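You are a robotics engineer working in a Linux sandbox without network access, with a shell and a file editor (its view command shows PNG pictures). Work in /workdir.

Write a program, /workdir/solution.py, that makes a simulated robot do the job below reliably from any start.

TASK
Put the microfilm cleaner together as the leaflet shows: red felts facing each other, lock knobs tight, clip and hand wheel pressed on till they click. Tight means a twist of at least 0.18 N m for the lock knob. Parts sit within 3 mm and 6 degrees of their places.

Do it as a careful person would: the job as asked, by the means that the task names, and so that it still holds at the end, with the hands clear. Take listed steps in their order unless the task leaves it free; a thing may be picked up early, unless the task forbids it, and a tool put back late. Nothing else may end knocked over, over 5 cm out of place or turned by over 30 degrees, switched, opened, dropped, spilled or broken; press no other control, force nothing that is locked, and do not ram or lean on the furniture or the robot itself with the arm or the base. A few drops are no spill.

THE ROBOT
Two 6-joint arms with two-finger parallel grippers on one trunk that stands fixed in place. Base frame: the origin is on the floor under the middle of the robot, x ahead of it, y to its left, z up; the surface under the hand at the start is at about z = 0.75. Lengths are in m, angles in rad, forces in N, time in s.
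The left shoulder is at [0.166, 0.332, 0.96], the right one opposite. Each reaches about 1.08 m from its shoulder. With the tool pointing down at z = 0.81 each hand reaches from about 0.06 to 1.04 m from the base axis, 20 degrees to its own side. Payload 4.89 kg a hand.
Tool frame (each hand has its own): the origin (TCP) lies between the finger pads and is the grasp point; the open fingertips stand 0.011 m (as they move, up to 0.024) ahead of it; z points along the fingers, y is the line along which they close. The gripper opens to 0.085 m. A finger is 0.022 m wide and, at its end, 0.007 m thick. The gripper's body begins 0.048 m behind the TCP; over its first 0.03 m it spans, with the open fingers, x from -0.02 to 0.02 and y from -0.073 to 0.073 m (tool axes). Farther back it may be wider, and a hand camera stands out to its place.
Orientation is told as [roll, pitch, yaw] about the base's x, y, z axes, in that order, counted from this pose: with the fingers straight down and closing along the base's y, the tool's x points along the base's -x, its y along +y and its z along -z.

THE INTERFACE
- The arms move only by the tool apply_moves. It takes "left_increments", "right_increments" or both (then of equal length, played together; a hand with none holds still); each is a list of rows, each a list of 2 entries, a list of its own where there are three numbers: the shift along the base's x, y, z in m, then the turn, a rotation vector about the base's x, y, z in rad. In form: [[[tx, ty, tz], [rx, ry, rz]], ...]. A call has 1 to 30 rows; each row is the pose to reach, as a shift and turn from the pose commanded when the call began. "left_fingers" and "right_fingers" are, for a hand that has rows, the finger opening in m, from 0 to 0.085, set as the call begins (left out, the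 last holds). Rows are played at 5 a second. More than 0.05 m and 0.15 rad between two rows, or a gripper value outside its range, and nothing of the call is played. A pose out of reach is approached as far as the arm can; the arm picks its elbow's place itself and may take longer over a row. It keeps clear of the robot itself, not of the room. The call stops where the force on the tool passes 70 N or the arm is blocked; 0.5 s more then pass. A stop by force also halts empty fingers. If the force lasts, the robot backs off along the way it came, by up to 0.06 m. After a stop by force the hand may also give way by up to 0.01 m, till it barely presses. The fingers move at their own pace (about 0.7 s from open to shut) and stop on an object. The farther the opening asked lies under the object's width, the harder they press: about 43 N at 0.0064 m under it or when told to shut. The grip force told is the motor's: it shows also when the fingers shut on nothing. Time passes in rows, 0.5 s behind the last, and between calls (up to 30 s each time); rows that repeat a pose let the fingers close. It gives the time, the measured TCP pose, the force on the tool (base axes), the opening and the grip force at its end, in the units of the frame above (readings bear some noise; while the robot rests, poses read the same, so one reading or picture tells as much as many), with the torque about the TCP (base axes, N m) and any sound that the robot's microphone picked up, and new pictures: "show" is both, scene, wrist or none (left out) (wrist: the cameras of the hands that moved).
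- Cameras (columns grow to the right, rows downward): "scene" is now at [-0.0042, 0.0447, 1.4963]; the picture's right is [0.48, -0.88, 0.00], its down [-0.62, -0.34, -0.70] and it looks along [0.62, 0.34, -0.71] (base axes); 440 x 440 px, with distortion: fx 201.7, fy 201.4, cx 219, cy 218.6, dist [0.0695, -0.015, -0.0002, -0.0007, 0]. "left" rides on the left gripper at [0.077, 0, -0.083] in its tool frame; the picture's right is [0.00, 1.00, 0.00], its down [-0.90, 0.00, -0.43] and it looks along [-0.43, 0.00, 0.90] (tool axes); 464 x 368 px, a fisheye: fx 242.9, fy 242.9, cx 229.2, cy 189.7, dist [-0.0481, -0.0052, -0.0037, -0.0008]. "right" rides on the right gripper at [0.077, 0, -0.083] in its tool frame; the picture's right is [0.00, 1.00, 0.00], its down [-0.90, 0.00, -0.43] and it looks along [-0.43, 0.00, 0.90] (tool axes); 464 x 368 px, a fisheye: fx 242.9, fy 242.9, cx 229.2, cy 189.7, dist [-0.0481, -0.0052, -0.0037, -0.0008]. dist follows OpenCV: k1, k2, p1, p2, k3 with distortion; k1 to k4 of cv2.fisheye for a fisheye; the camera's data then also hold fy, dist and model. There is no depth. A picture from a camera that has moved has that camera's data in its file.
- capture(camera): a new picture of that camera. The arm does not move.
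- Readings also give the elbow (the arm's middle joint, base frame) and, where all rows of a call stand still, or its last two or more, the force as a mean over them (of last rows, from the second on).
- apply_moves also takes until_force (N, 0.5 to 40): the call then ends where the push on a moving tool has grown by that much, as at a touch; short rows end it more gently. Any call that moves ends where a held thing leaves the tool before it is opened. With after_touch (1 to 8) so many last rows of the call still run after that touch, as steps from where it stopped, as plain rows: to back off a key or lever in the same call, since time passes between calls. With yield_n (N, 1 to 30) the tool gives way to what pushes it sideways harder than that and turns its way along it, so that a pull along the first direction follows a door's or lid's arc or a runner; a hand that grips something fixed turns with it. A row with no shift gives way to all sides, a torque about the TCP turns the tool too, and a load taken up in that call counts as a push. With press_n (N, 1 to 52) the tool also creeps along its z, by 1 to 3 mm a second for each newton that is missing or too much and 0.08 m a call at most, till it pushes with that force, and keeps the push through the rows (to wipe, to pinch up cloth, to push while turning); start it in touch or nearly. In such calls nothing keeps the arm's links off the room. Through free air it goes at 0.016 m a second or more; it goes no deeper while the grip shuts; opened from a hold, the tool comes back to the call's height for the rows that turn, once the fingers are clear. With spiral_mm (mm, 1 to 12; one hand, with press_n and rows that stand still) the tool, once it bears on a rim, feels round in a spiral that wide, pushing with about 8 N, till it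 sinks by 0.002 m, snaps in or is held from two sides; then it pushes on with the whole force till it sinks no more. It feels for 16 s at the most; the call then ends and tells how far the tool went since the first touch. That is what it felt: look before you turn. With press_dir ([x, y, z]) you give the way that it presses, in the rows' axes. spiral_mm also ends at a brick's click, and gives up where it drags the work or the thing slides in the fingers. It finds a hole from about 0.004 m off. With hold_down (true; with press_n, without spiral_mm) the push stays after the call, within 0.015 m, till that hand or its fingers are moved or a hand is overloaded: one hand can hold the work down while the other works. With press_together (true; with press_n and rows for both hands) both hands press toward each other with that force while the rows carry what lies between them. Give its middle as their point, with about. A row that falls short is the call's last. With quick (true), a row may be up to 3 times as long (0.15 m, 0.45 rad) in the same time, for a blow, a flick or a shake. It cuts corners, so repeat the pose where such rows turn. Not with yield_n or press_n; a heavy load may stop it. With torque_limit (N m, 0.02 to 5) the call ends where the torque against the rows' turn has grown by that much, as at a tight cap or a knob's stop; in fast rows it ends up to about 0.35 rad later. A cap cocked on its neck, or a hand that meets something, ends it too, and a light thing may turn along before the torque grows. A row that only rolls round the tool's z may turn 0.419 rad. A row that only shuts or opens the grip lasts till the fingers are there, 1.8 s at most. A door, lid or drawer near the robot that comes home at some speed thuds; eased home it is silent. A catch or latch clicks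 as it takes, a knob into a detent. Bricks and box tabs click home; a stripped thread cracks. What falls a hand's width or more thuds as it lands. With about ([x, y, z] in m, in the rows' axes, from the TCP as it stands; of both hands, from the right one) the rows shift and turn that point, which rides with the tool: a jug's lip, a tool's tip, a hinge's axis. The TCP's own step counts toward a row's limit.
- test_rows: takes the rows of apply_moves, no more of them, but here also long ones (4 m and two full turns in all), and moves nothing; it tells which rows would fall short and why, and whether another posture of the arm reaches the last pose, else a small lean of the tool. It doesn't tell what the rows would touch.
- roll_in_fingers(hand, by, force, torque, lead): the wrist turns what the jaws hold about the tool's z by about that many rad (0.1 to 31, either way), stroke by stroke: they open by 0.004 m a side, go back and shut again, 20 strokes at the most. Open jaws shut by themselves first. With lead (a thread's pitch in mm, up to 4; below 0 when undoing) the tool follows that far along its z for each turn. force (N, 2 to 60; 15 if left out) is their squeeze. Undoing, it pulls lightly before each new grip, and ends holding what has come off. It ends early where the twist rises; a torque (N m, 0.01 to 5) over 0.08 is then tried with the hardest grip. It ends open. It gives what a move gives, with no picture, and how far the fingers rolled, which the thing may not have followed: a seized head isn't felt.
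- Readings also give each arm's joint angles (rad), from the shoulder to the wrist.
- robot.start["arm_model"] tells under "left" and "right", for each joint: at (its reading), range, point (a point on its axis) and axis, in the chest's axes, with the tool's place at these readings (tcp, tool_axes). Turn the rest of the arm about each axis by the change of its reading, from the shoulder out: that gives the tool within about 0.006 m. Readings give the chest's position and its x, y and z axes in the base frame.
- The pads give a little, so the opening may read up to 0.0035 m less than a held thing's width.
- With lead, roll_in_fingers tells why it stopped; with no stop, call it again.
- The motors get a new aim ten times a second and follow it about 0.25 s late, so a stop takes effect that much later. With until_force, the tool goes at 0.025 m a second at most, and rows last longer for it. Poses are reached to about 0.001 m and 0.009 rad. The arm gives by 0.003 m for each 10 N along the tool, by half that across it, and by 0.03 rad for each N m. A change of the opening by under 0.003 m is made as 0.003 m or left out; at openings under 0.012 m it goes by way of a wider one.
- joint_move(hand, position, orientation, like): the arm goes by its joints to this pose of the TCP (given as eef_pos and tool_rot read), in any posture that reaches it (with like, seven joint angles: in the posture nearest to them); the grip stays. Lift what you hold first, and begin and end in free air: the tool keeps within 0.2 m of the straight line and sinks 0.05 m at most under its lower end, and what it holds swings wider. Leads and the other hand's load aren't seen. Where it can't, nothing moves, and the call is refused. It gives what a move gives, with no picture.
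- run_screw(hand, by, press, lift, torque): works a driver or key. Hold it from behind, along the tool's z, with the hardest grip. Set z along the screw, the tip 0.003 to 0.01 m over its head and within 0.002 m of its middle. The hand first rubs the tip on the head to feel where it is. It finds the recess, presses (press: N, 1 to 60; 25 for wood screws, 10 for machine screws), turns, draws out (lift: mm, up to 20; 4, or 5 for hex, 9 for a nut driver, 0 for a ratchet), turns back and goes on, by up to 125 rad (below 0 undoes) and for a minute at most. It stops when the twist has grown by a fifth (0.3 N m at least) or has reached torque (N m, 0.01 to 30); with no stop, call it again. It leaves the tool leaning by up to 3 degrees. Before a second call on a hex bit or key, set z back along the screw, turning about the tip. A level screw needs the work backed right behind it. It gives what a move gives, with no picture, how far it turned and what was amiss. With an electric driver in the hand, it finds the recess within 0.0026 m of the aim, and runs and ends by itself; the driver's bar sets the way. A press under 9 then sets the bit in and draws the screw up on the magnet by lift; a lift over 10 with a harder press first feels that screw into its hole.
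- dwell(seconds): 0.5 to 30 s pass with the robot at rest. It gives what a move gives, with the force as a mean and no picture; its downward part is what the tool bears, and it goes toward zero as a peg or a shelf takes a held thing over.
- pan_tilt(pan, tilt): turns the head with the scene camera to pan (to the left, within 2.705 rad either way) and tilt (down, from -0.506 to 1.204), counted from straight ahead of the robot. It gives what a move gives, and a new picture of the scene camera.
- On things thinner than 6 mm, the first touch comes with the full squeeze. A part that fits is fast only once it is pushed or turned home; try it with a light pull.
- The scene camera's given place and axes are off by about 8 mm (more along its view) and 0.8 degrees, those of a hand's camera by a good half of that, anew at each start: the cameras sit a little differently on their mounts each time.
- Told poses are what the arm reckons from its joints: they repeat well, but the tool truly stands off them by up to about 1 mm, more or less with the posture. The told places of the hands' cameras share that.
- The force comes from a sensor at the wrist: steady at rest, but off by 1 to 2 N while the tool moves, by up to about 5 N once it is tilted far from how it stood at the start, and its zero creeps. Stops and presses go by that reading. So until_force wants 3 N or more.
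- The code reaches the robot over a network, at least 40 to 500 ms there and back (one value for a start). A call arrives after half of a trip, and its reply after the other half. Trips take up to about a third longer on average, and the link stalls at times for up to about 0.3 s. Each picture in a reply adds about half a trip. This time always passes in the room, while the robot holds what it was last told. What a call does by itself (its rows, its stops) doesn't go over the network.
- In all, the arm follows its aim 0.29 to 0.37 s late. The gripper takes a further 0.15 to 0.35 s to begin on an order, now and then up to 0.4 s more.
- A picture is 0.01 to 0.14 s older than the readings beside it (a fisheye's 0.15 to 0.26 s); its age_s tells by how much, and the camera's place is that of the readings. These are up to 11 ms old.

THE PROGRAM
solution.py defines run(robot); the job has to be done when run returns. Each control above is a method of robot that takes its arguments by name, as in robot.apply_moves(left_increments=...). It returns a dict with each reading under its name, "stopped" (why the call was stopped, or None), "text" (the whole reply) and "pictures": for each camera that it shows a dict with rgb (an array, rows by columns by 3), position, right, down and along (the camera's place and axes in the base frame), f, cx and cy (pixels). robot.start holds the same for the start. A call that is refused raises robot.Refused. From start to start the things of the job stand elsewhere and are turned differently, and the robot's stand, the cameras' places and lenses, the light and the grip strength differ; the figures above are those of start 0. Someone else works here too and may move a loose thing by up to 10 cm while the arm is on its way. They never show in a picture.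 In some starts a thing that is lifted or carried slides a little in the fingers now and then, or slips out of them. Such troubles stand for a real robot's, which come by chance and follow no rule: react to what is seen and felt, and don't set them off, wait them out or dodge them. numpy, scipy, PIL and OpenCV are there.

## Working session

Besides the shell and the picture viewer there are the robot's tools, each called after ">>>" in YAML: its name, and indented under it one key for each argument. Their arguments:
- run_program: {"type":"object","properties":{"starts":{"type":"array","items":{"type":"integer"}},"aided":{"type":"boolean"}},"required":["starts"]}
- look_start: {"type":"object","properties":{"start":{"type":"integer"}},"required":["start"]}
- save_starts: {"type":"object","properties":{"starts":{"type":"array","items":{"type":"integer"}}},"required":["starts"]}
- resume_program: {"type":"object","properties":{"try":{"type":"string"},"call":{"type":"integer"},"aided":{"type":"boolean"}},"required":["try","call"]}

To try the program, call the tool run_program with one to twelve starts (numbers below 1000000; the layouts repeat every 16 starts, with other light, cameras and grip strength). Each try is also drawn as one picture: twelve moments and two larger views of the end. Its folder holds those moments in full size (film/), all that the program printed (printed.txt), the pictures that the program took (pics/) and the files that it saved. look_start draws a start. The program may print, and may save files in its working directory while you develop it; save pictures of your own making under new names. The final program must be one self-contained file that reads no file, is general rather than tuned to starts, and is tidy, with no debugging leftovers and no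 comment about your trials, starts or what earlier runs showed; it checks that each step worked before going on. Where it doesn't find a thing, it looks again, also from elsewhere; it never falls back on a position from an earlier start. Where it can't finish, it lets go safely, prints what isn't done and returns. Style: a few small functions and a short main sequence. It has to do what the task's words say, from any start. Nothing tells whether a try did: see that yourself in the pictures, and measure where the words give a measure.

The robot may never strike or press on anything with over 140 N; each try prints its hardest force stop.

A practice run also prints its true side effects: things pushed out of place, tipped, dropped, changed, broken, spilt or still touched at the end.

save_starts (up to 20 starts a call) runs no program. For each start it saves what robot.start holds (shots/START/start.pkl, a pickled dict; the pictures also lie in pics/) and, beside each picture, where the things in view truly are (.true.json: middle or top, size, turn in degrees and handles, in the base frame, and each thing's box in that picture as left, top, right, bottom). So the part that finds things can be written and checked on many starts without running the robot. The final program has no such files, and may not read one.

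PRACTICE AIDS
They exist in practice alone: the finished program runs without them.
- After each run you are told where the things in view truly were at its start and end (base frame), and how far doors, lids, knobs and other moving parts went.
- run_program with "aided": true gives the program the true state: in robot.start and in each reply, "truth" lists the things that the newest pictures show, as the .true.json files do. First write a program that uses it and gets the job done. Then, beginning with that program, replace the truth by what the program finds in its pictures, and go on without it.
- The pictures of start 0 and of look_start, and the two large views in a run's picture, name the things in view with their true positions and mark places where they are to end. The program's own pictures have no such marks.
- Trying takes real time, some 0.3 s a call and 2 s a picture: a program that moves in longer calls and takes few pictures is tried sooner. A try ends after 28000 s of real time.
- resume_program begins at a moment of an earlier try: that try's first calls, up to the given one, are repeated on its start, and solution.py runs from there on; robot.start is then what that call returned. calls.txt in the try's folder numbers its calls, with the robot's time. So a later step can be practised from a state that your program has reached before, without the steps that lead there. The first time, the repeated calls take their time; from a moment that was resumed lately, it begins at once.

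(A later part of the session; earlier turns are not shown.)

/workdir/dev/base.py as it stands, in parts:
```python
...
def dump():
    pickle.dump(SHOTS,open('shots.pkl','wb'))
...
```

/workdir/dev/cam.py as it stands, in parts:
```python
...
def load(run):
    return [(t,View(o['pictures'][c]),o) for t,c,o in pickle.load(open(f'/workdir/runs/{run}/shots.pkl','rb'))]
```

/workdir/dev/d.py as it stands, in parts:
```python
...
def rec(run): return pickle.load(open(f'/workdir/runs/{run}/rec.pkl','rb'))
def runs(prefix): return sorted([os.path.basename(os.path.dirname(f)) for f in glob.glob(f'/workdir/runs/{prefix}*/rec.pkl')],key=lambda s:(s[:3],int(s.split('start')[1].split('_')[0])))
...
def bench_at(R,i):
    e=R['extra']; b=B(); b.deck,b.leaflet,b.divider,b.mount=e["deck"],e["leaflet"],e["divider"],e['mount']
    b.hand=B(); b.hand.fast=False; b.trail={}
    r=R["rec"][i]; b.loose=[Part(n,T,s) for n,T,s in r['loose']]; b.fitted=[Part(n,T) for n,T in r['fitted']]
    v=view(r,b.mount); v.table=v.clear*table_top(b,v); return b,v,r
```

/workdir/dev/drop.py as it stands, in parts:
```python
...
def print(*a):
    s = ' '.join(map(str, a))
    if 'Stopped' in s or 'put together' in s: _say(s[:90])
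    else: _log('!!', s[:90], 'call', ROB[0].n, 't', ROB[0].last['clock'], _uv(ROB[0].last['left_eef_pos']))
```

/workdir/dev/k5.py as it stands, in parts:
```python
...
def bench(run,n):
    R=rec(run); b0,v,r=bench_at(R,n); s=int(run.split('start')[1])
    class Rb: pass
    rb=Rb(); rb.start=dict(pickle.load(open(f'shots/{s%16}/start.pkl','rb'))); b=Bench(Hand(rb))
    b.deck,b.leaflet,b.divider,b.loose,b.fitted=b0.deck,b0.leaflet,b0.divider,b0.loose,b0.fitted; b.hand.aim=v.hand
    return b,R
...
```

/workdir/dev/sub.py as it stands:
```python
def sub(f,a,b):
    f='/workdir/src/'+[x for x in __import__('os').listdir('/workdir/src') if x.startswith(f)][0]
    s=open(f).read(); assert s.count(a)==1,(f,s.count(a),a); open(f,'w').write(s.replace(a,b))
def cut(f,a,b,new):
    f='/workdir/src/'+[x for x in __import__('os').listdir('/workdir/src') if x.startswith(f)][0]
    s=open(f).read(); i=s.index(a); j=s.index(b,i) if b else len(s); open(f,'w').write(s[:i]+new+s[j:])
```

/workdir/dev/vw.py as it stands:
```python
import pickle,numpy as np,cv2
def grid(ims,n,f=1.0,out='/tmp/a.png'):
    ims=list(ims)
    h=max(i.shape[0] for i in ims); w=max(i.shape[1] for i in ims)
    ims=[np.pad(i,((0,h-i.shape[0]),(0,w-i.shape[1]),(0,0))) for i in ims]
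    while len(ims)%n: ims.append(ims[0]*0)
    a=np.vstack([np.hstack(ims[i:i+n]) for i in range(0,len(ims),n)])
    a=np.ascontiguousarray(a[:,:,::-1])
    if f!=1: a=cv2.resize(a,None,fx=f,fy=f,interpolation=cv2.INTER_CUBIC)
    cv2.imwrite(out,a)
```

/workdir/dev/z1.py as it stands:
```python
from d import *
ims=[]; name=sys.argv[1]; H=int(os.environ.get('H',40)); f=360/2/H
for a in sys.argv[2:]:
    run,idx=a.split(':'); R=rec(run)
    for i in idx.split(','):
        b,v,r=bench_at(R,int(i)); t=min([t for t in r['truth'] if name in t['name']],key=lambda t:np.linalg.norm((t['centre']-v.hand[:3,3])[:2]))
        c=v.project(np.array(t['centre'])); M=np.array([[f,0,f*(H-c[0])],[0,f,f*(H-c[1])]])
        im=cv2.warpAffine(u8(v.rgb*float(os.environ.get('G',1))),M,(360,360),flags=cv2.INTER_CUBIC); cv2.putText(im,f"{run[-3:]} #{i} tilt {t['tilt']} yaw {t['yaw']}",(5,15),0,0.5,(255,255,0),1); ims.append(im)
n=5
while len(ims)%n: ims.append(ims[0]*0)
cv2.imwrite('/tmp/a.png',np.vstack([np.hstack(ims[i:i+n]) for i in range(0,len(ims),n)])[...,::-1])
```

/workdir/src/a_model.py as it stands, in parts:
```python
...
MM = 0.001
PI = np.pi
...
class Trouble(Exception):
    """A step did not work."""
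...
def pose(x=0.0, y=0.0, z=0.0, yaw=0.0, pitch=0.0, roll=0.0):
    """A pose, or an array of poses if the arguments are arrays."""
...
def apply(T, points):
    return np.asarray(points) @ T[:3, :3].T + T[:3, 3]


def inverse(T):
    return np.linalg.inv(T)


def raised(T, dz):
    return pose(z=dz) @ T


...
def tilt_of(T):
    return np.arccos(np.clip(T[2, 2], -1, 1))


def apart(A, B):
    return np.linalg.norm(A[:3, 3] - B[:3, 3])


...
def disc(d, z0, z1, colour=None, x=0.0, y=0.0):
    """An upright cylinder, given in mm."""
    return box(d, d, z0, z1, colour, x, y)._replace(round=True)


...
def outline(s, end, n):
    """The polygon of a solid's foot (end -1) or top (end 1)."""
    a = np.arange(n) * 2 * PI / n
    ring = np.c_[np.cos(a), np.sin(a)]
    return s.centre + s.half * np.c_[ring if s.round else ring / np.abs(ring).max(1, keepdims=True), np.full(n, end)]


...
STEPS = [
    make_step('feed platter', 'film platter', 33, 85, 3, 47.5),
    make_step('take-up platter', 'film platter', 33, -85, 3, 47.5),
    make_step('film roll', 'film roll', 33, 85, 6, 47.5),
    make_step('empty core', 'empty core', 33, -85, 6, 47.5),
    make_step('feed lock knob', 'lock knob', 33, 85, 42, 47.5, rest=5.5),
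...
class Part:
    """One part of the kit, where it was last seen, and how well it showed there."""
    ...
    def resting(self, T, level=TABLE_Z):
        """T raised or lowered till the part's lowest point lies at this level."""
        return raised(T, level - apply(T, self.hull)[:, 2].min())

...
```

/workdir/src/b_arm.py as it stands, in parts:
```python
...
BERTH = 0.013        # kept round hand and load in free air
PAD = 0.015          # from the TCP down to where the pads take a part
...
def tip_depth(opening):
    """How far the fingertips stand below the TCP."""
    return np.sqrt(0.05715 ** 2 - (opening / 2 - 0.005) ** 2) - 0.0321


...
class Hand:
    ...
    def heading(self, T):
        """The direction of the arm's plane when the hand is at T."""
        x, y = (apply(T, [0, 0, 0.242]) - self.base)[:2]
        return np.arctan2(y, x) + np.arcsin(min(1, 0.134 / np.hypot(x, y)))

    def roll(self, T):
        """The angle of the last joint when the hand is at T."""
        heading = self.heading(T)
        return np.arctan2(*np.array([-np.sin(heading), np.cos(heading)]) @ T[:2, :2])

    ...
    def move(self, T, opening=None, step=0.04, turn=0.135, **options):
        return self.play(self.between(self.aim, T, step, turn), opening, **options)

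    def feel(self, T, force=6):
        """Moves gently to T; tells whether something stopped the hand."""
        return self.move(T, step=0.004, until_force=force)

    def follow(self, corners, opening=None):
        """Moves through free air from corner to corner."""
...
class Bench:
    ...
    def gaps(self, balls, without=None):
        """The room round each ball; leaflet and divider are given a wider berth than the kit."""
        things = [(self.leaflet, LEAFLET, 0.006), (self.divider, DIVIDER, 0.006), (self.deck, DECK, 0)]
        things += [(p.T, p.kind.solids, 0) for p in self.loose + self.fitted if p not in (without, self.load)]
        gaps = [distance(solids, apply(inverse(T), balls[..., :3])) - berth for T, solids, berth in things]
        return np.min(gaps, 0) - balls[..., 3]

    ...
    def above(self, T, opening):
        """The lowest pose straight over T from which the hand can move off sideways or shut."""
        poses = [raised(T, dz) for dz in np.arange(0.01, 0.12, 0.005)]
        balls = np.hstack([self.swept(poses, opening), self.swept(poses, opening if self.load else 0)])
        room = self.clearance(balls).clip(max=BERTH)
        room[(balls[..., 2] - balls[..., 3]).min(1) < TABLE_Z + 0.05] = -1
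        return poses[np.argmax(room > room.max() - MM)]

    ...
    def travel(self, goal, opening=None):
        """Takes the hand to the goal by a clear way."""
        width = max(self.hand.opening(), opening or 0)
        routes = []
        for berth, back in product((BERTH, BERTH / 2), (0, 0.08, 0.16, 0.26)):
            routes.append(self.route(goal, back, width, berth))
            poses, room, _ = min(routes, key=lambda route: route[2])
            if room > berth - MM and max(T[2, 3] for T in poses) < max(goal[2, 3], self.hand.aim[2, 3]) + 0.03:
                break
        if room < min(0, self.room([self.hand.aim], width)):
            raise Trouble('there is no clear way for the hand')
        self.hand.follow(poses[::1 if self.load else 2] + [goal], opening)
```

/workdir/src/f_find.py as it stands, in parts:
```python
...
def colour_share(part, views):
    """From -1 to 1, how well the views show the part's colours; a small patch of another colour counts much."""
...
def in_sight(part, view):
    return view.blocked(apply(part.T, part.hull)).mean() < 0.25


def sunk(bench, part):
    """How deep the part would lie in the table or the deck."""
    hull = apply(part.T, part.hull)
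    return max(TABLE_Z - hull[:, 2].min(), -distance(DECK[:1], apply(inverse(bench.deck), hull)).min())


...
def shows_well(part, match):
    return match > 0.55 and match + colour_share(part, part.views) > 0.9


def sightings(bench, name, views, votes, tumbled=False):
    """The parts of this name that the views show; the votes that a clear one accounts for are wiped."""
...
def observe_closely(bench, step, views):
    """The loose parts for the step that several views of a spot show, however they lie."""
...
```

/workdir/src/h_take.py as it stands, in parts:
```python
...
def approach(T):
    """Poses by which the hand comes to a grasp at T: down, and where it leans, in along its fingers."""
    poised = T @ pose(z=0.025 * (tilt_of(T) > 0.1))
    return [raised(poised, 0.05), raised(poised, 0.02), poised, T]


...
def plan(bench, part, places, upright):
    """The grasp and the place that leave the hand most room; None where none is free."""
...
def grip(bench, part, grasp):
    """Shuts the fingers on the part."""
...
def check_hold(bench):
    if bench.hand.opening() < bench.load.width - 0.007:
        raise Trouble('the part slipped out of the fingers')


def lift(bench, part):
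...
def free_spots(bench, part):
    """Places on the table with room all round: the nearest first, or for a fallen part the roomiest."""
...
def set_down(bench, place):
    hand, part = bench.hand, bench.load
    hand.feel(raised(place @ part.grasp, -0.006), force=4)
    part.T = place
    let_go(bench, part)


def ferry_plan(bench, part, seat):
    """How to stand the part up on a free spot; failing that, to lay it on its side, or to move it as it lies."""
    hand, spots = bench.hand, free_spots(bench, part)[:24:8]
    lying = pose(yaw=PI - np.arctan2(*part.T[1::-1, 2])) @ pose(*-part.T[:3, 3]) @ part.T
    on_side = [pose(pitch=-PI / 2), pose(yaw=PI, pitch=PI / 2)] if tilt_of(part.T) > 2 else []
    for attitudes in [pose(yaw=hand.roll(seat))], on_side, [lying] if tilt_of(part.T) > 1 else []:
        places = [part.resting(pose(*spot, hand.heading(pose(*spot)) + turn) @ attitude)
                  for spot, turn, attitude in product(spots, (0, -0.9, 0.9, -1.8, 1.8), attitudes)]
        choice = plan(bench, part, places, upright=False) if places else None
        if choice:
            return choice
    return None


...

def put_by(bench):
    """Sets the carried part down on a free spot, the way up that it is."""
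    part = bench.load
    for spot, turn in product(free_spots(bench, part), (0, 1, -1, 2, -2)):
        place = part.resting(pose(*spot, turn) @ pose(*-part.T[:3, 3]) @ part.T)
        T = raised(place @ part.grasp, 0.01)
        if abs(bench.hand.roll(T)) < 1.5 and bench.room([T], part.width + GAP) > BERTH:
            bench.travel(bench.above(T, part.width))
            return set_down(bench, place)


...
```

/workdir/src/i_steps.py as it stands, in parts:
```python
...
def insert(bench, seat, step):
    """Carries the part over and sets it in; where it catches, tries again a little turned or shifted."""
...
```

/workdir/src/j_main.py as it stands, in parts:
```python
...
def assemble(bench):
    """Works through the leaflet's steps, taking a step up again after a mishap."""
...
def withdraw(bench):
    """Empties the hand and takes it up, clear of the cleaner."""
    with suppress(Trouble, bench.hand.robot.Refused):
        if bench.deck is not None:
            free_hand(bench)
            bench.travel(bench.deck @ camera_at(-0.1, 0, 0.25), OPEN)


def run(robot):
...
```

View /tmp/a.png

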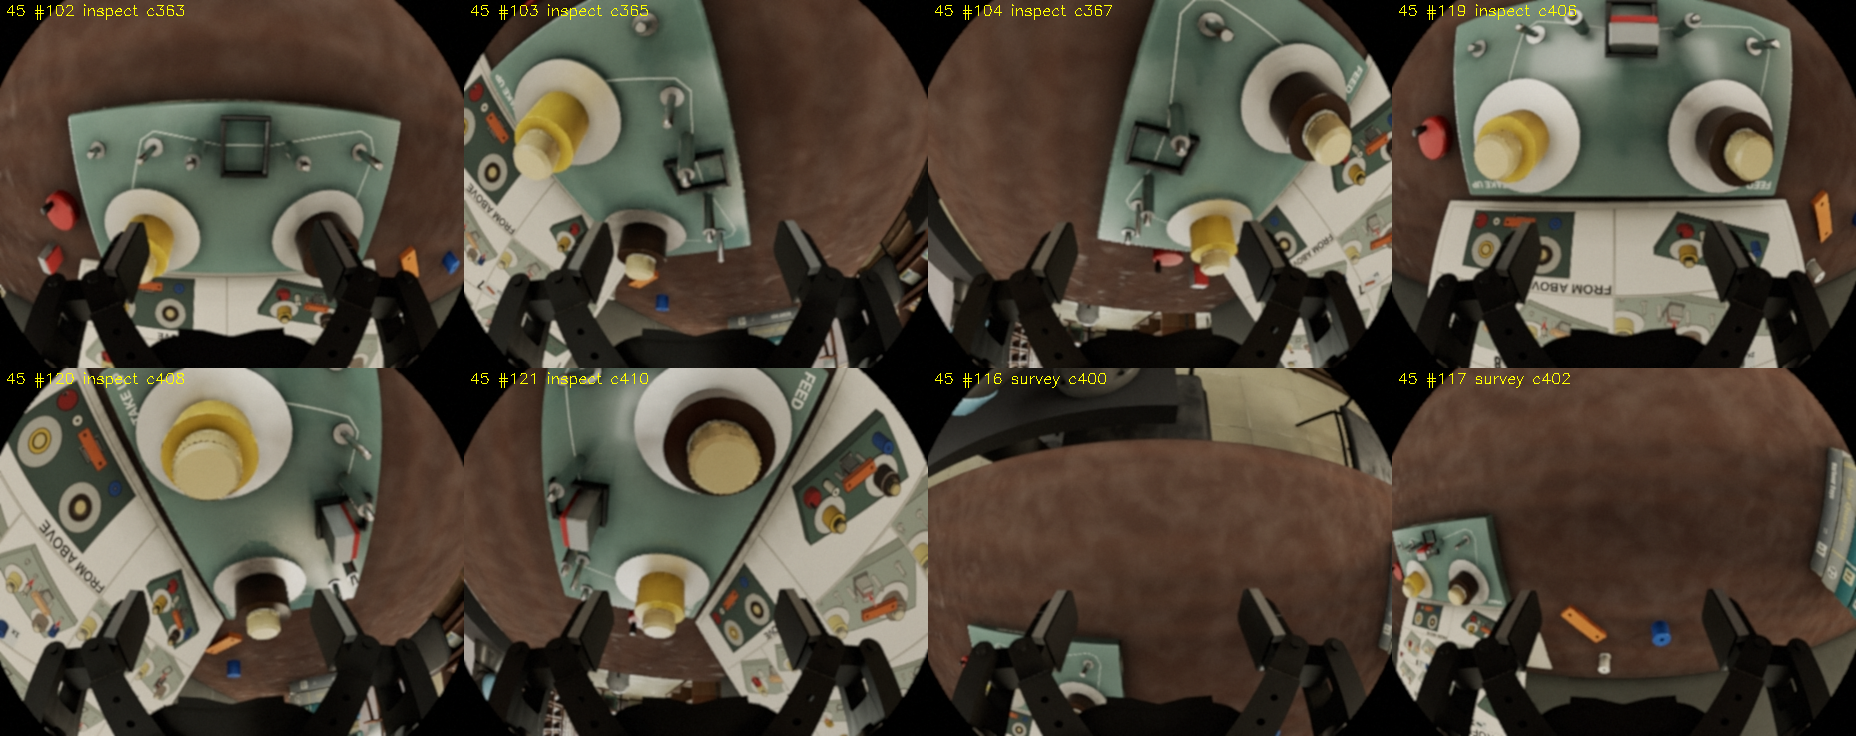

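```bash
cd /workdir/dev && python3 - <<'E'
from sub import *
cut('h',"def ferry_plan(","def put_by(",'''def can_stand_up(bench, part, place):
    """Whether the leaning hand could come at the part from its top if it lay in this place."""
    middle, yaw = apply(place, [0, 0, part.height / 2]), np.arctan2(*place[1::-1, 2])
    T = pose(*middle, yaw, 0.7) @ pose(z=PAD + 0.01)
    return any(bench.room(approach(T @ pose(yaw=turn)), 0.05, part) > 0 for turn in (0, PI))


def ferry_plan(bench, part, seat):
    """How to stand the part up on a free spot; failing that, to lay it on its side, or to move it as it lies."""
    hand, spots = bench.hand, free_spots(bench, part)[:32:8]
    lying = pose(yaw=PI - np.arctan2(*part.T[1::-1, 2])) @ pose(*-part.T[:3, 3]) @ part.T
    on_side = [pose(pitch=-PI / 2), pose(yaw=PI, pitch=PI / 2)] if tilt_of(part.T) > 2 else []
    for attitudes in [pose(yaw=hand.roll(seat))], on_side, [lying] if tilt_of(part.T) > 1 else []:
        places = [part.resting(pose(*spot, hand.heading(pose(*spot)) + turn) @ attitude)
                  for spot, turn, attitude in product(spots, (0, -0.9, 0.9, -1.8, 1.8), attitudes)]
        places = [T for T in places if abs(T[2, 2]) > 0.5 or can_stand_up(bench, part, T)]
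        choice = plan(bench, part, places, upright=False) if places else None
        if choice:
            return choice
    return None


def drag(bench, part):
    """Slides a part that the jaws cannot get round towards the open, with the shut fingertips on its top."""
    hand, hull = bench.hand, apply(part.T, part.hull)
    top = pose(*part.middle()[:2], hull[:, 2].max() + tip_depth(0))

    def room(shift):
        return sum(bench.gaps(np.c_[hull + k * shift + [0, 0, 0.008], 0 * hull[:, 0]], part).min() for k in (0.3, 0.6, 1))

    shift = max(outline(disc(80, 0, 0), 1, 16), key=room)
    touch = max((top @ pose(yaw=yaw) for yaw in np.arange(12) * PI / 6),
                key=lambda T: min(bench.room([T, pose(*shift) @ T], 0, part), BERTH) - MM * abs(hand.roll(T)))
    if bench.room([touch, pose(*shift) @ touch], 0, part) < 0:
        raise Trouble('the part cannot be reached')
    bench.travel(bench.above(raised(touch, 0.01), 0), 0)
    if hand.feel(raised(touch, -0.004), force=4):
        hand.move(pose(*shift) @ hand.aim, step=0.004, press_n=6)
        part.T = pose(*shift) @ part.T
    hand.follow([raised(hand.aim, 0.04)])


def ferry(bench, wanted):
    """Moves a part that the upright hand cannot take to where it can, or else a neighbour that hems it in."""
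    neighbours = [part for part in bench.loose if apart(part.T, wanted.T) < 0.07 + part.radius]
    for part in sorted(neighbours, key=lambda part: apart(part.T, wanted.T)):
        choice = ferry_plan(bench, part, bench.deck @ wanted.step.seat)
        if choice:
            grip(bench, part, choice[0])
            lift(bench, part)
            bench.travel(bench.above(choice[1] @ part.grasp, part.width))
            check_hold(bench)
            return set_down(bench, choice[1])
    return drag(bench, wanted)


''')
E
cd .. && sed -n 76,84p runs/023_start145/log.txt | cut -c1-150; sed -n '355,360p' runs/023_start145/calls.txt | cut -c1-200; python3 - <<'E'
import sys; sys.path.insert(0,'dev')
from d import *
R=rec('023_start145'); D=R['extra']['deck']
S=Counter((tuple(np.round(apply(inverse(D),t['centre'])*100).astype(int).tolist()),t['tilt']) for r in R['rec'][101:] for t in r['truth'] if 'felt' in t['name']); print(S)
E
cat > dev/x/go.py <<'E'
def exp(b):
    try: assemble(b)
    except Trouble as e: print('Stopped', e)
    withdraw(b)
E
python3 dev/mk.py 023_start141 465 dev/x/go.py
```

```text
    twist True [-0.05, 0.03, 0.48] -0.05
    in place take-up lock knob 1 (True, (0.89), 0.52, ' | true [-0.4 -0.3 -0.9] tilt 0/0') #98
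far felt t 774.7 call 348 #99 spot [-175. -202.  -10.] -> [-175. -202.  -10.] views 1 | true [ 0.1 -1.  -0.8] tilt 0/0 dyaw 0.9 loose 6
    measure 0.91  | true [ 1.1 -0.4 -0.7] tilt 0/0 dyaw 0.5
    measure 0.87  | true [ 1.1 -0.7 -0.7] tilt 0/0 dyaw 0.5
   [heard] 797.6 thud
   DROP far felt [-50.  -9. 114.]
!! far felt: drop call 358 t 797.6 [-51.  -9. 114.]
    in place far felt 3 None #104
355 790.1 s apply_moves
356 794.6 s apply_moves
357 796.1 s apply_moves
358 797.6 s apply_moves
359 798.7 s apply_moves
360 800.2 s apply_moves
Counter({((-43, -31, -72), 90): 280, ((-4, 1, 2), 0): 271, ((11, -27, -1), 0): 9, ((-18, -20, -1), 0): 1, ((-4, 0, 5), 0): 1})
```

>>> resume_program:
  try: "023_start141"
  call: 465
  aided: true

```text
start 141: the program ran to its end; ended at 1247 s after 117 calls; force stops 0; side effects: none; picture: runs/024_start141/film.png
truly, at the start (base frame, m): film platter middle [0.724, 0.625, 0.769], turned -102.0 degrees; film platter middle [0.724, 0.09, 0.769], turned -78.0 degrees; film roll middle [0.489, 0.044, 0.767], turned -26.0 degrees; empty core middle [0.838, 0.629, 0.767], turned -73.0 degrees; guide roller middle [0.621, 0.737, 0.77], turned 39.0 degrees; dust roller middle [0.742, 0.727, 0.769], turned -42.0 degrees; felt pad block middle [0.856, 0.046, 0.77], turned -73.0 degrees; felt pad block middle [0.51, 0.134, 0.77], turned -163.0 degrees; lock knob middle [0.781, 0.809, 0.759], turned 8.0 degrees; lock knob middle [0.564, -0.028, 0.759], turned -23.0 degrees; pad clip middle [0.528, 0.655, 0.756], turned 157.0 degrees; hand wheel middle [0.821, -0.084, 0.77], turned 70.0 degrees; cleaner deck middle [0.66, 0.35, 0.79], turned -90.0 degrees
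truly, at the end (base frame, m): film platter middle [0.693, 0.436, 0.802], turned -90.0 degrees; film platter middle [0.693, 0.265, 0.802], turned -90.0 degrees; film roll middle [0.693, 0.436, 0.803], turned -75.0 degrees; empty core middle [0.692, 0.266, 0.803], turned -123.0 degrees; guide roller middle [0.605, 0.28, 0.803], turned -70.0 degrees; dust roller middle [0.605, 0.461, 0.802], turned -60.0 degrees; felt pad block middle [0.595, 0.356, 0.8], turned -90.0 degrees; felt pad block middle [0.616, 0.355, 0.8], turned 90.0 degrees; lock knob middle [0.693, 0.435, 0.831], turned -143.0 degrees; lock knob middle [0.693, 0.265, 0.831], turned 98.0 degrees; pad clip middle [0.606, 0.355, 0.827], turned -90.0 degrees; hand wheel middle [0.606, 0.224, 0.803], turned -90.0 degrees; cleaner deck middle [0.66, 0.35, 0.79], turned -90.0 degrees; leaflet middle [0.879, 0.35, 0.883], turned -90.0 degrees
truly, parts that move: lamp three post turns from -25 (shut) to 25 (open) degrees: 0 at the start, 0 to 0 on the way, 0 at the end; lamp three shade turns from -50 (shut) to 50 (open) degrees: 0 at the start, 0 to 0 on the way, 0 at the end
```

```bash
cd /workdir && head -12 runs/024_start141/log.txt | cut -c1-150; cd dev && python3 - <<'E'
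from sub import *
sub('b',"max(goal[2, 3], self.hand.aim[2, 3]) + 0.03:","max(goal[2, 3], self.hand.aim[2, 3]) + 0.015:")
E
cd ..; python3 dev/mk.py 023_start139 145 dev/x/go.py; f(){ sed -n "$2" runs/023_start$1/log.txt | grep -v "measure 0\|in place .* None" | cut -c1-140; echo; }; f 138 '/DROP guide/,/hand wheel/p'; f 142 '/DROP take-up lock/,/far felt/p';  f 145 '/DROP take-up lock/,/far felt/p'; f 146 '/DROP hand/,$p'
```

```text
    in place pad clip 3 None #2
pad clip t 1016.5 call 6 #2 spot [-70.  65. -23.] -> [-115.  116.  -24.] views 3 | true [ 0.3 -0.4  0.3] tilt 0/0 dyaw 0.2 loose 4
    ferry pad clip None
    in place pad clip 3 None #5
pad clip t 1044.8 call 16 #5 spot [-155.  116.  -24.] -> [-154.  116.  -24.] views 3 | true [-0.1  0.   0.6] tilt 0/0 dyaw 0.2 loose 4
    measure 0.93  | true [0.2 0.2 0.5] tilt 0/0 dyaw 0.2
    measure 0.92  | true [0.3 0.2 0.5] tilt 0/0 dyaw 0.2
    load [0.96, 0.99, 0.53, 0.23] #8   | true [ 0.1 -0.3  0.2] tilt 1/1 dyaw -0.2
    lower True [ 0.2  0.3 -0.8] call 29
   [heard] 1087.7 snap
    in place pad clip 1 (True_, (1.0), 0.87, ' | true [-0.3 -0.6  0.2] tilt 0/0 dyaw 0.4') #9
dust roller t 1094.1 call 42 #10 spot [ 84. 380. -11.] -> [ 82. 377. -11.] views 1 | true [ 0.4 -0.  -0.1] tilt 0/0 loose 3
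   DROP guide roller [ -1. 165.  60.]
!! guide roller: drop call 457 t 971.7 [ -1. 165.  60.]
guide roller t 991.1 call 466 #116 spot [ -1. 165. -10.] -> None loose 1
guide roller t 1036.2 call 486 #126 spot [  92. -122.  -10.] -> None loose 1
guide roller t 1055.5 call 492 #129 spot [ 92. -20. -10.] -> None loose 1
guide roller t 1073.9 call 498 #132 spot [-94. -50. -10.] -> None loose 1
guide roller t 1092.1 call 504 #135 spot [-94. -14. -10.] -> None loose 1
guide roller t 1110.5 call 510 #138 spot [  8. 214. -10.] -> None loose 1
guide roller t 1135.5 call 516 #141 spot [ -64. -164.  -10.] -> None loose 1
guide roller t 1153.4 call 522 #144 spot [-34. 166. -10.] -> [  2. 188. -16.] views 3 | true [-0.9 -0.7 -2.3] tilt 90/86 loose 2
    ferry guide roller ((0.72), (0.79), ([ 80., 330., -30.]))
guide roller t 1210.5 call 540 #149 spot [ 80. 330. -10.] -> [ 82. 326. -10.] views 3 loose 2
    load [0.72, 0.72, 0.22, 0.3] #152   | true [0.6 0.3 0.9] tilt 180/0
    lower True [ 0.  -0.3 -0.6] call 551
    in place guide roller 1 (True, (1.0), 0.64, ' | true [ 0.7 -0.  -0.2] tilt 180/0') #153
hand wheel t 1245.8 call 557 #154 spot [-190. -139.  -10.] -> [-190. -139.  -10.] views 1 | true [0.2 0.2 0.3] tilt 0/0 dyaw 2.2 loose 1

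   DROP take-up lock knob [ 33. -85.  85.]
!! take-up lock knob: drop call 257 t 501.9 [ 33. -85.  85.]
take-up lock knob t 521.5 call 266 #71 spot [ 33. -85. -22.] -> [ -44. -184.   -6.] views 3 | true [-2.1 -2.9 -9.4] tilt 89/36 loose 6
    ferry lock knob ((0.63), (0.0), ([ -40., -240.,  -31.]))
    measure failed, match [0.19, 0.22, 0.24, 0.36] # 72  | true [-7.5  2.5 -6.3] tilt 89/36
!! take-up lock knob: the part is no longer where it was seen call 269 t 545.9 [ -44. -210.   49.]
take-up lock knob t 565.6 call 276 #75 spot [ -44. -184.   -6.] -> None loose 6
take-up lock knob t 619.1 call 296 #85 spot [  44. -104.  -10.] -> [ -46. -187.  -15.] views 3 | true [-0.6 -0.8 -1. ] tilt 89/91 loose 7
    ferry lock knob ((0.02), (0.02), ([-220., -240.,  -15.]))
    measure failed, match [0.22, 0.26, 0.49, 0.39] # 86  | true [ 0.8  0.7 -0.9] tilt 89/89
!! take-up lock knob: the part is no longer where it was seen call 298 t 636.5 [ -45. -186.   49.]
take-up lock knob t 655.2 call 305 #89 spot [ -46. -188.  -15.] -> None loose 6
take-up lock knob t 707.9 call 325 #99 spot [  44. -104.  -10.] -> [ -46. -187.  -15.] views 3 | true [-0.6 -0.7 -1. ] tilt 89/92 loose 7
    ferry lock knob ((0.03), (0.03), ([-220., -240.,  -15.]))
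calibrated [-0.3 -0.5  6.9 -1.7  2.6  2.3] 0.5
take-up lock knob t 786.4 call 360 #112 spot [-228. -236.  -15.] -> [-227. -237.  -15.] views 3 | true [-1.  -0.3 -0.7] tilt 89/90 loose 7
    ferry lock knob ((1.06), (0.52), ([-220., -330.,  -31.]))
take-up lock knob t 833.7 call 378 #117 spot [-220. -330.  -22.] -> [-220. -329.  -21.] views 3 | true [ 0.1 -0.5 -0.9] tilt 0/0 loose 7
    load [0.86, 0.85, 0.24, 0.22] #120   | true [ 0.   0.3 -1.2] tilt 0/0
    lower True [-0.5  0.3 -0.5] call 389
    twist True [-0.11, -0.1, 0.31] -0.15
    in place take-up lock knob 1 (True, (0.87), 0.62, ' | true [-0.1  0.1 -1.1] tilt 0/0') #121
far felt t 924.6 call 423 #122 spot [ -42. -212.  -10.] -> [ -41. -212.  -10.] views 1 | true [-0.8 -0.6 -0.9] tilt 0/0 dyaw -0.2 loose 6

   DROP take-up lock knob [  10. -228.   48.]
!! take-up lock knob: drop call 205 t 425.0 [  10. -228.   48.]
take-up lock knob t 448.9 call 214 #60 spot [  10. -227.  -21.] -> [  -7. -246.  -14.] views 3 | true [ 0.4 -0.2 -1.3] tilt 89/90 loose 7
    ferry lock knob ((0.52), (0.52), ([ -70., -420.,  -14.]))
take-up lock knob t 497.8 call 232 #65 spot [ -77. -414.  -14.] -> [ -77. -415.  -14.] views 3 | true [ 0.2 -0.5 -1.6] tilt 89/88 loose 7
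    ferry lock knob ((0.74), (0.79), ([-100., -360.,  -30.]))
take-up lock knob t 545.4 call 250 #70 spot [-100. -360.  -21.] -> None loose 7
take-up lock knob t 593.6 call 270 #80 spot [ 50. -92. -10.] -> None loose 7
take-up lock knob t 616.0 call 276 #83 spot [ 26. -56. -10.] -> None loose 7
!! take-up lock knob: the part was not found call 276 t 616.0 [ 20. -23. 102.]
calibrated [-0.1  4.8 -0.7 -7.5 -0.1  6. ] 0.4
take-up lock knob t 669.3 call 301 #94 spot [-100. -360.  -21.] -> [-101. -359.  -21.] views 3 | true [ 0.3 -0.4 -0.7] tilt 0/0 loose 7
    load [0.77, 0.75, 0.27, 0.29] #97   | true [-0.5  0.1 -0.6] tilt 0/0
    lower True [ 0.4 -0.5 -0.7] call 312
    twist True [-0.05, 0.03, 0.48] -0.05
    in place take-up lock knob 1 (True, (0.89), 0.52, ' | true [-0.4 -0.3 -0.9] tilt 0/0') #98
far felt t 774.7 call 348 #99 spot [-175. -202.  -10.] -> [-175. -202.  -10.] views 1 | true [ 0.1 -1.  -0.8] tilt 0/0 dyaw 0.9 loose 6

   DROP hand wheel [ -55. -127.   59.]
!! hand wheel: drop call 621 t 1260.8 [ -55. -127.   59.]
hand wheel t 1280.1 call 630 #169 spot [ -55. -127.  -11.] -> [ -36. -185.   -0.] views 3 | true [ 1.2 -0.8  0.8] tilt 48/46 dyaw -13.0 loos
    ferry hand wheel ((0.55), (0.26), ([  50., -240.,  -31.]))
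hand wheel t 1330.0 call 648 #174 spot [  50. -240.  -11.] -> [  51. -239.  -11.] views 3 | true [ 0.5 -0.5 -0.8] tilt 0/0 dyaw 0.3 loose 1
    load [0.78, 0.79, 0.76, 0.19] #177   | true [-1.6 -0.1 -0.7] tilt 1/0 dyaw -4.1
    lower True [ 1.6 -1.3 -1.7] call 661
   [heard] 1376.1 snap
    in place hand wheel 1 (False_, (0.7), 0.76, ' | true [ 0.7 -0.9 -1.1] tilt 0/0 dyaw 1.6') #178
!! hand wheel: the part does not seem to sit in its place call 672 t 1378.5 [ -54. -123.  106.]
    in place hand wheel 3 (True_, (0.73), 0.78, ' | true [ 0.4 -1.1 -0.6] tilt 0/0 dyaw -1.3') #181
hand wheel t 1393.7 call 679 #181 spot [ -54. -126.   23.] -> [ -53. -126.   22.] views 3 | true [ 0.4 -1.1 -0.6] tilt 0/0 dyaw -1.3 loose 1
!! The cleaner is put together. call 679 t 1393.7 [-63. -93. 101.]
END clock 1401.8 cpu 176.5
```

>>> resume_program:
  try: "023_start139"
  call: 145
  aided: true

```text
start 139: the program ran to its end; ended at 864 s after 272 calls; force stops 0; side effects: none; picture: runs/025_start139/film.png
truly, at the start (base frame, m): film platter middle [0.695, 0.672, 0.769], turned -110.0 degrees; film platter middle [0.629, 0.084, 0.769], turned -74.0 degrees; film roll middle [0.486, 0.044, 0.767], turned -14.0 degrees; empty core middle [0.462, 0.68, 0.767], turned -106.0 degrees; guide roller middle [0.564, 0.629, 0.77], turned 10.0 degrees; dust roller middle [0.602, 0.875, 0.769], turned -102.0 degrees; felt pad block middle [0.497, 0.198, 0.77], turned -130.0 degrees; felt pad block middle [0.826, 0.048, 0.77], turned -43.0 degrees; lock knob middle [0.871, 0.718, 0.759], turned -157.0 degrees; lock knob middle [0.747, -0.017, 0.759], turned -65.0 degrees; pad clip middle [0.678, 0.846, 0.756], turned 94.0 degrees; hand wheel middle [0.753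, 0.059, 0.77], turned 109.0 degrees; cleaner deck middle [0.61, 0.4, 0.79], turned -90.0 degrees
truly, at the end (base frame, m): film platter middle [0.643, 0.485, 0.802], turned -90.0 degrees; film platter middle [0.643, 0.315, 0.802], turned -91.0 degrees; film roll middle [0.643, 0.486, 0.803], turned -5.0 degrees; empty core middle [0.643, 0.315, 0.803], turned -166.0 degrees; guide roller middle [0.556, 0.33, 0.803], turned 32.0 degrees; dust roller middle [0.556, 0.51, 0.802], turned -119.0 degrees; felt pad block middle [0.567, 0.405, 0.8], turned 90.0 degrees; felt pad block middle [0.546, 0.405, 0.8], turned -90.0 degrees; lock knob middle [0.643, 0.485, 0.831], turned -14.0 degrees; lock knob middle [0.643, 0.315, 0.831], turned 64.0 degrees; pad clip middle [0.556, 0.405, 0.827], turned 90.0 degrees; hand wheel middle [0.556, 0.274, 0.803], turned -91.0 degrees; cleaner deck middle [0.61, 0.4, 0.79], turned -90.0 degrees; leaflet middle [0.829, 0.4, 0.883], turned -90.0 degrees
truly, parts that move: lamp three post turns from -25 (shut) to 25 (open) degrees: 0 at the start, 0 to 0 on the way, 0 at the end; lamp three shade turns from -50 (shut) to 50 (open) degrees: 0 at the start, 0 to 0 on the way, 0 at the end
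```

```bash
cd /workdir && N=7 python3 dev/k2.py 023 | cut -c1-170; H=45 python3 dev/z1.py knob 023_start145:68,69,70 023_start142:69,70,71,86,87,88,89; cp /tmp/a.png /tmp/b.png; H=60 python3 dev/z1.py guide 023_start138:114,115,116,136,137; python3 -c "
import cv2,numpy as np; cv2.imwrite('/tmp/a.png',np.vstack([cv2.imread('/tmp/b.png'),cv2.imread('/tmp/a.png')]))"
```

```text
136:62 feed lock knob  GHOST [([57, 265, -19], 0.69, 0.93, [])]
137:57 feed lock knob MISS [([-15, 353, -15], 89)] 
137:92 far felt MISS [([-59, 14, 17], 75)] 
138:116 guide roller MISS [([1, 187, -19], 90)] 
138:129 guide roller MISS [([1, 187, -19], 90)] 
138:132 guide roller MISS [([1, 187, -19], 90)] 
138:138 guide roller MISS [([1, 187, -19], 90)] 
141:84 far felt MISS [([198, -304, -10], 0)] 
144:57 feed lock knob  GHOST [([187, 332, -19], 0.62, 0.92, [])]
145:70 take-up lock knob MISS [([-102, -360, -21], 0)] 
145:94 take-up lock knob MISS [([-102, -360, -21], 0)] 
145:104 far felt MISS [([-430, -312, -719], 90)] 
145:124 near felt MISS [([-430, -312, -719], 90)] 
145:127 near felt MISS [([-430, -312, -719], 90)] 
145:130 near felt MISS [([-430, -312, -719], 90)] 
145:146 near felt MISS [([-430, -312, -719], 90)] 
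145:149 near felt MISS [([-430, -312, -719], 90)] 
147:57 feed lock knob MISS [([264, 265, -21], 0)] 
147:74 take-up lock knob  GHOST [([210, 292, -19], 0.63, 0.98, [])]
147:107 near felt MISS [([-29, -78, 20], 0)] 
180 hits 163 miss 17 ghost 3 cpu 3.4
film platter 12 min [0.63 0.88] sum [1.61 1.61 1.65 1.67] err [1.1 1.1 1.4] tilt [0. 0. 3.]
film roll 15 min [0.73 0.52] sum [1.34 1.36 1.36 1.4 ] err [1.4 1.4 1.7] tilt [0. 0. 1.]
empty core 11 min [0.87 0.78] sum [1.74 1.75 1.76 1.77] err [0.9 1.  1. ] tilt [0. 1. 1.]
lock knob 42 min [0.57 0.36] sum [0.96 1.03 1.05 1.08] err [2.1 3.3 3.6] tilt [1. 1. 2.]
felt pad block 45 min [0.58 0.23] sum [0.98 0.98 1.02 1.05] err [2.  3.3 7.1] tilt [ 4.  9. 90.]
pad clip 11 min [0.86 0.45] sum [1.34 1.76 1.81 1.83] err [0.8 0.9 4. ] tilt [0. 1. 1.]
dust roller 12 min [0.72 0.86] sum [1.58 1.74 1.9  1.9 ] err [1.5 1.5 1.7] tilt [0. 0. 0.]
guide roller 8 min [0.56 0.97] sum [1.54 1.69 1.69 1.72] err [1.2 2.1 2.7] tilt [0. 2. 3.]
hand wheel 7 min [0.71 0.69] sum [1.4  1.47 1.48 1.48] err [0.9 1.1 1.7] tilt [0. 0. 2.]
```

View /tmp/a.png

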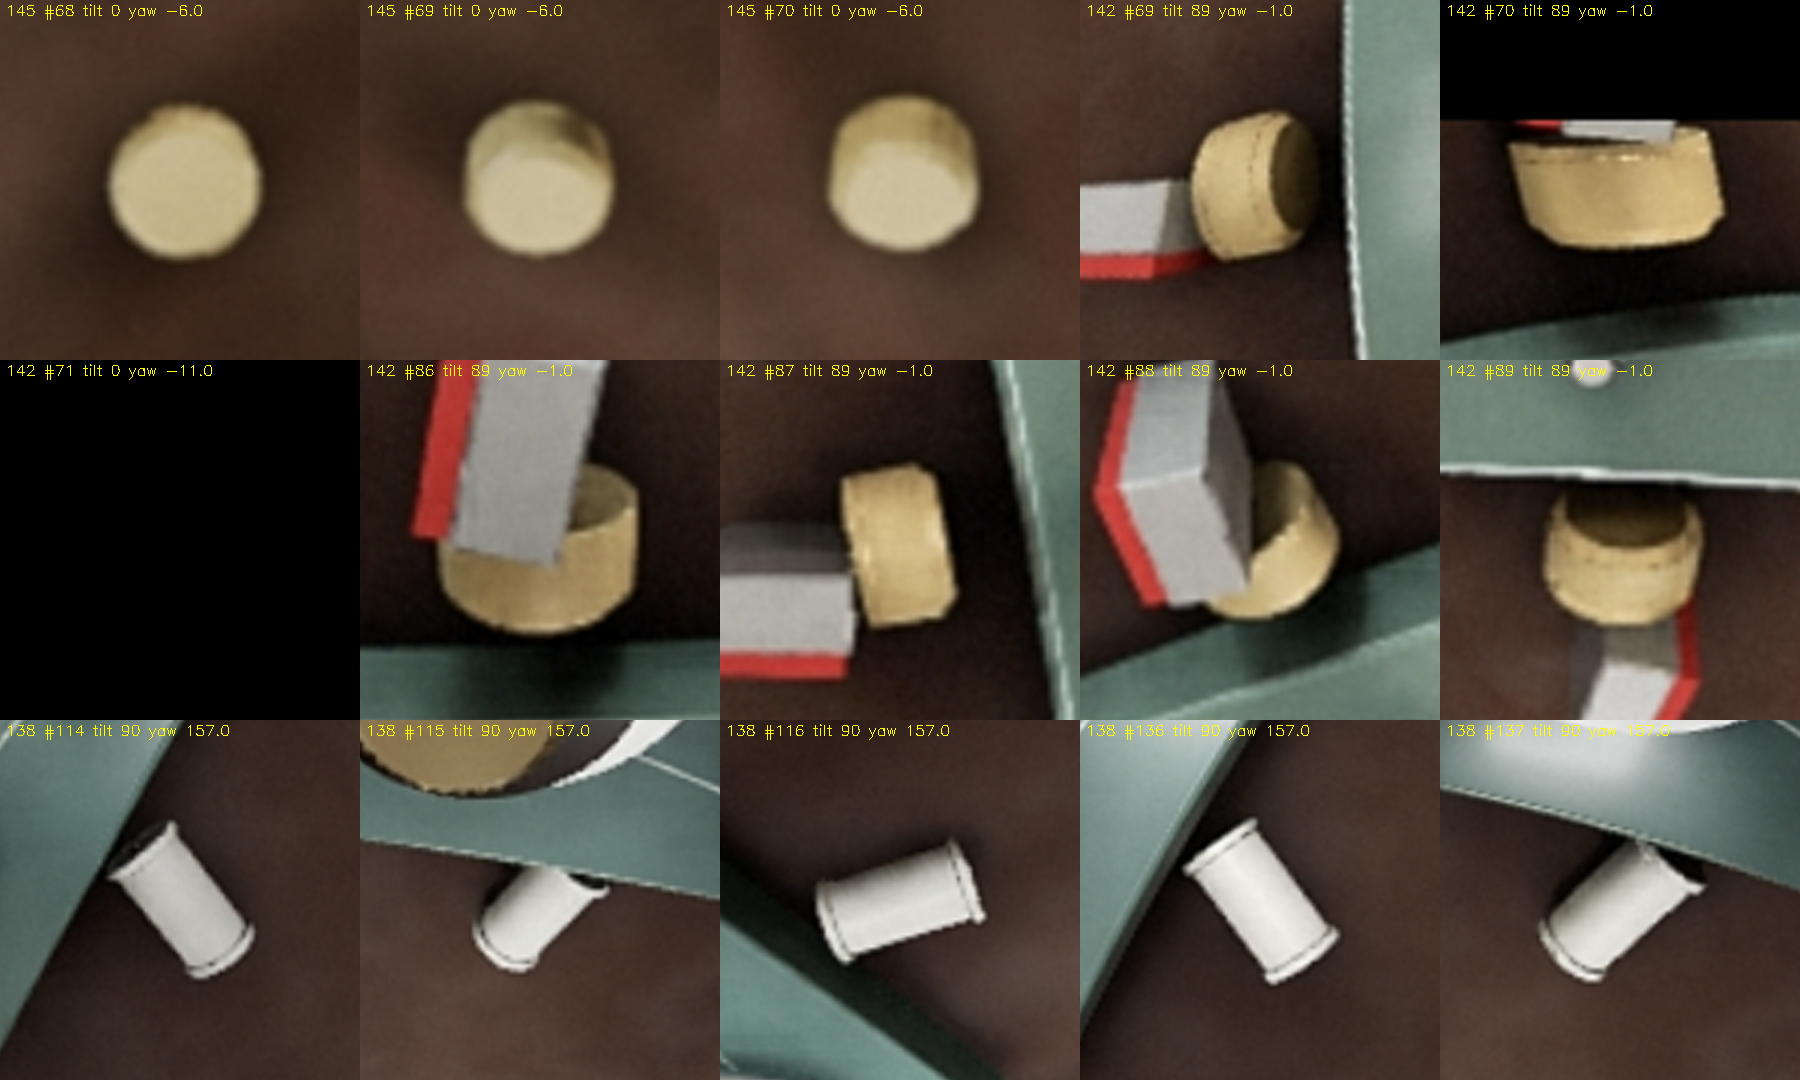

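```bash
cd /workdir && cat > dev/k6.py <<'E'
"""scores of all tumbled candidates"""
import d
from d import *
import re
from multiprocessing import Pool
G=sightings.__globals__
def one(run):
    R=rec(run); out=[]; seen=Counter()
    for l in open(f'runs/{run}/log.txt'):
        m=re.match(r'    in place (.*) 3 None #(\d+)',l)
        if not m: continue
        step=[s for s in STEPS if s.words==m[1]][0]; n=int(m[2]); seen[m[1]]+=1
        if seen[m[1]]>8: continue
        V=[bench_at(R,k)[1] for k in range(n-2,n+1)]; b,_,r=bench_at(R,n); C=[]
        G['shows_well']=lambda p,m:(C.append((p,m)),shows_well(p,m))[1]
        for k,(nm,T,_) in r['trail'].items(): b.trail[k]=([p for p in b.loose if p.name==nm and apart(p.T,T)<1e-4]+[Part(nm,T)])[0]
        truth=[t for k in range(n-2,n+1) for t in R['rec'][k]['truth'] if t['name']==step.name]
        observe_closely(b,step,V)
        for p,m in C:
            if p.name==step.name and m>0.4 and sunk(b,p)<0.008 and sum(in_sight(p,v) for v in V)>1:
                ok=any(np.linalg.norm(p.middle()-t['centre'])<0.005 and abs(np.degrees(np.arccos(min(1,abs(p.T[2,2]))))-min(t['tilt'],180-t['tilt']))<12 for t in truth)
                e=min([np.linalg.norm(p.middle()-t['centre']) for t in truth]+[9])
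                out.append((f'{run[-3:]}:{n}',p.name,ok,m,float(colour_share(p,V)),e,len(truth)))
    return out
A=sum(Pool(2).map(one,[r for p in sys.argv[1:] for r in runs(p)],1),[])
pickle.dump(A,open('/tmp/k6.pkl','wb'))
E
time python3 dev/k6.py 023 022; python3 - <<'E'
import pickle,numpy as np
A=pickle.load(open('/tmp/k6.pkl','rb'))
best={}
for a in A:
    k=a[0],a[2],round(a[5],2) if not a[2] else 0
    if k not in best or a[3]>best[k][3]: best[k]=a
for n in sorted({a[1] for a in A}):
    print(n,'TRUE',[(a[0],round(a[3],2),round(a[4],2)) for a in sorted(best.values(),key=lambda a:a[3]) if a[1]==n and a[2] and a[3]<0.6])
    print('   FALSE',[(a[0],round(a[3],2),round(a[4],2),round(a[5]*1e3)) for a in sorted(best.values(),key=lambda a:-a[3]) if a[1]==n and not a[2] and a[6] and a[3]+a[4]>0.85])
E
```

```text
Still running in the background as job /tmp/bash_jobs.1000/13bb118b4132 (pid 9525).
```

```bash
cat /tmp/bash_jobs.1000/13bb118b4132/stdout | cut -c1-700
```

```text
dust roller TRUE []
   FALSE []
empty core TRUE []
   FALSE []
felt pad block TRUE [('129:79', 0.59, 0.48)]
   FALSE [('143:93', 0.58, 0.66, 7), ('137:126', 0.51, 0.35, 206), ('140:57', 0.45, 0.54, 8), ('135:100', 0.43, 0.5, 7)]
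film platter TRUE [('130:30', 0.6, 0.96)]
   FALSE []
film roll TRUE []
   FALSE [('130:76', 0.47, 0.45, 30)]
guide roller TRUE [('138:116', 0.53, 0.82), ('138:138', 0.54, 0.92), ('138:144', 0.57, 0.76), ('144:191', 0.57, 0.98)]
   FALSE [('135:175', 0.45, 0.58, 12)]
hand wheel TRUE []
   FALSE []
lock knob TRUE [('131:77', 0.45, 0.63), ('142:99', 0.57, 0.46), ('144:81', 0.58, 0.89), ('144:77', 0.58, 0.96), ('142:85', 0.58, 0.47)]
   FALSE [('147:57', 0.51, 0.37, 1), ('131:77', 0.44, 0.56, 2), ('144:77', 0.41, 0.63, 12)]
pad clip TRUE []
   FALSE []
```

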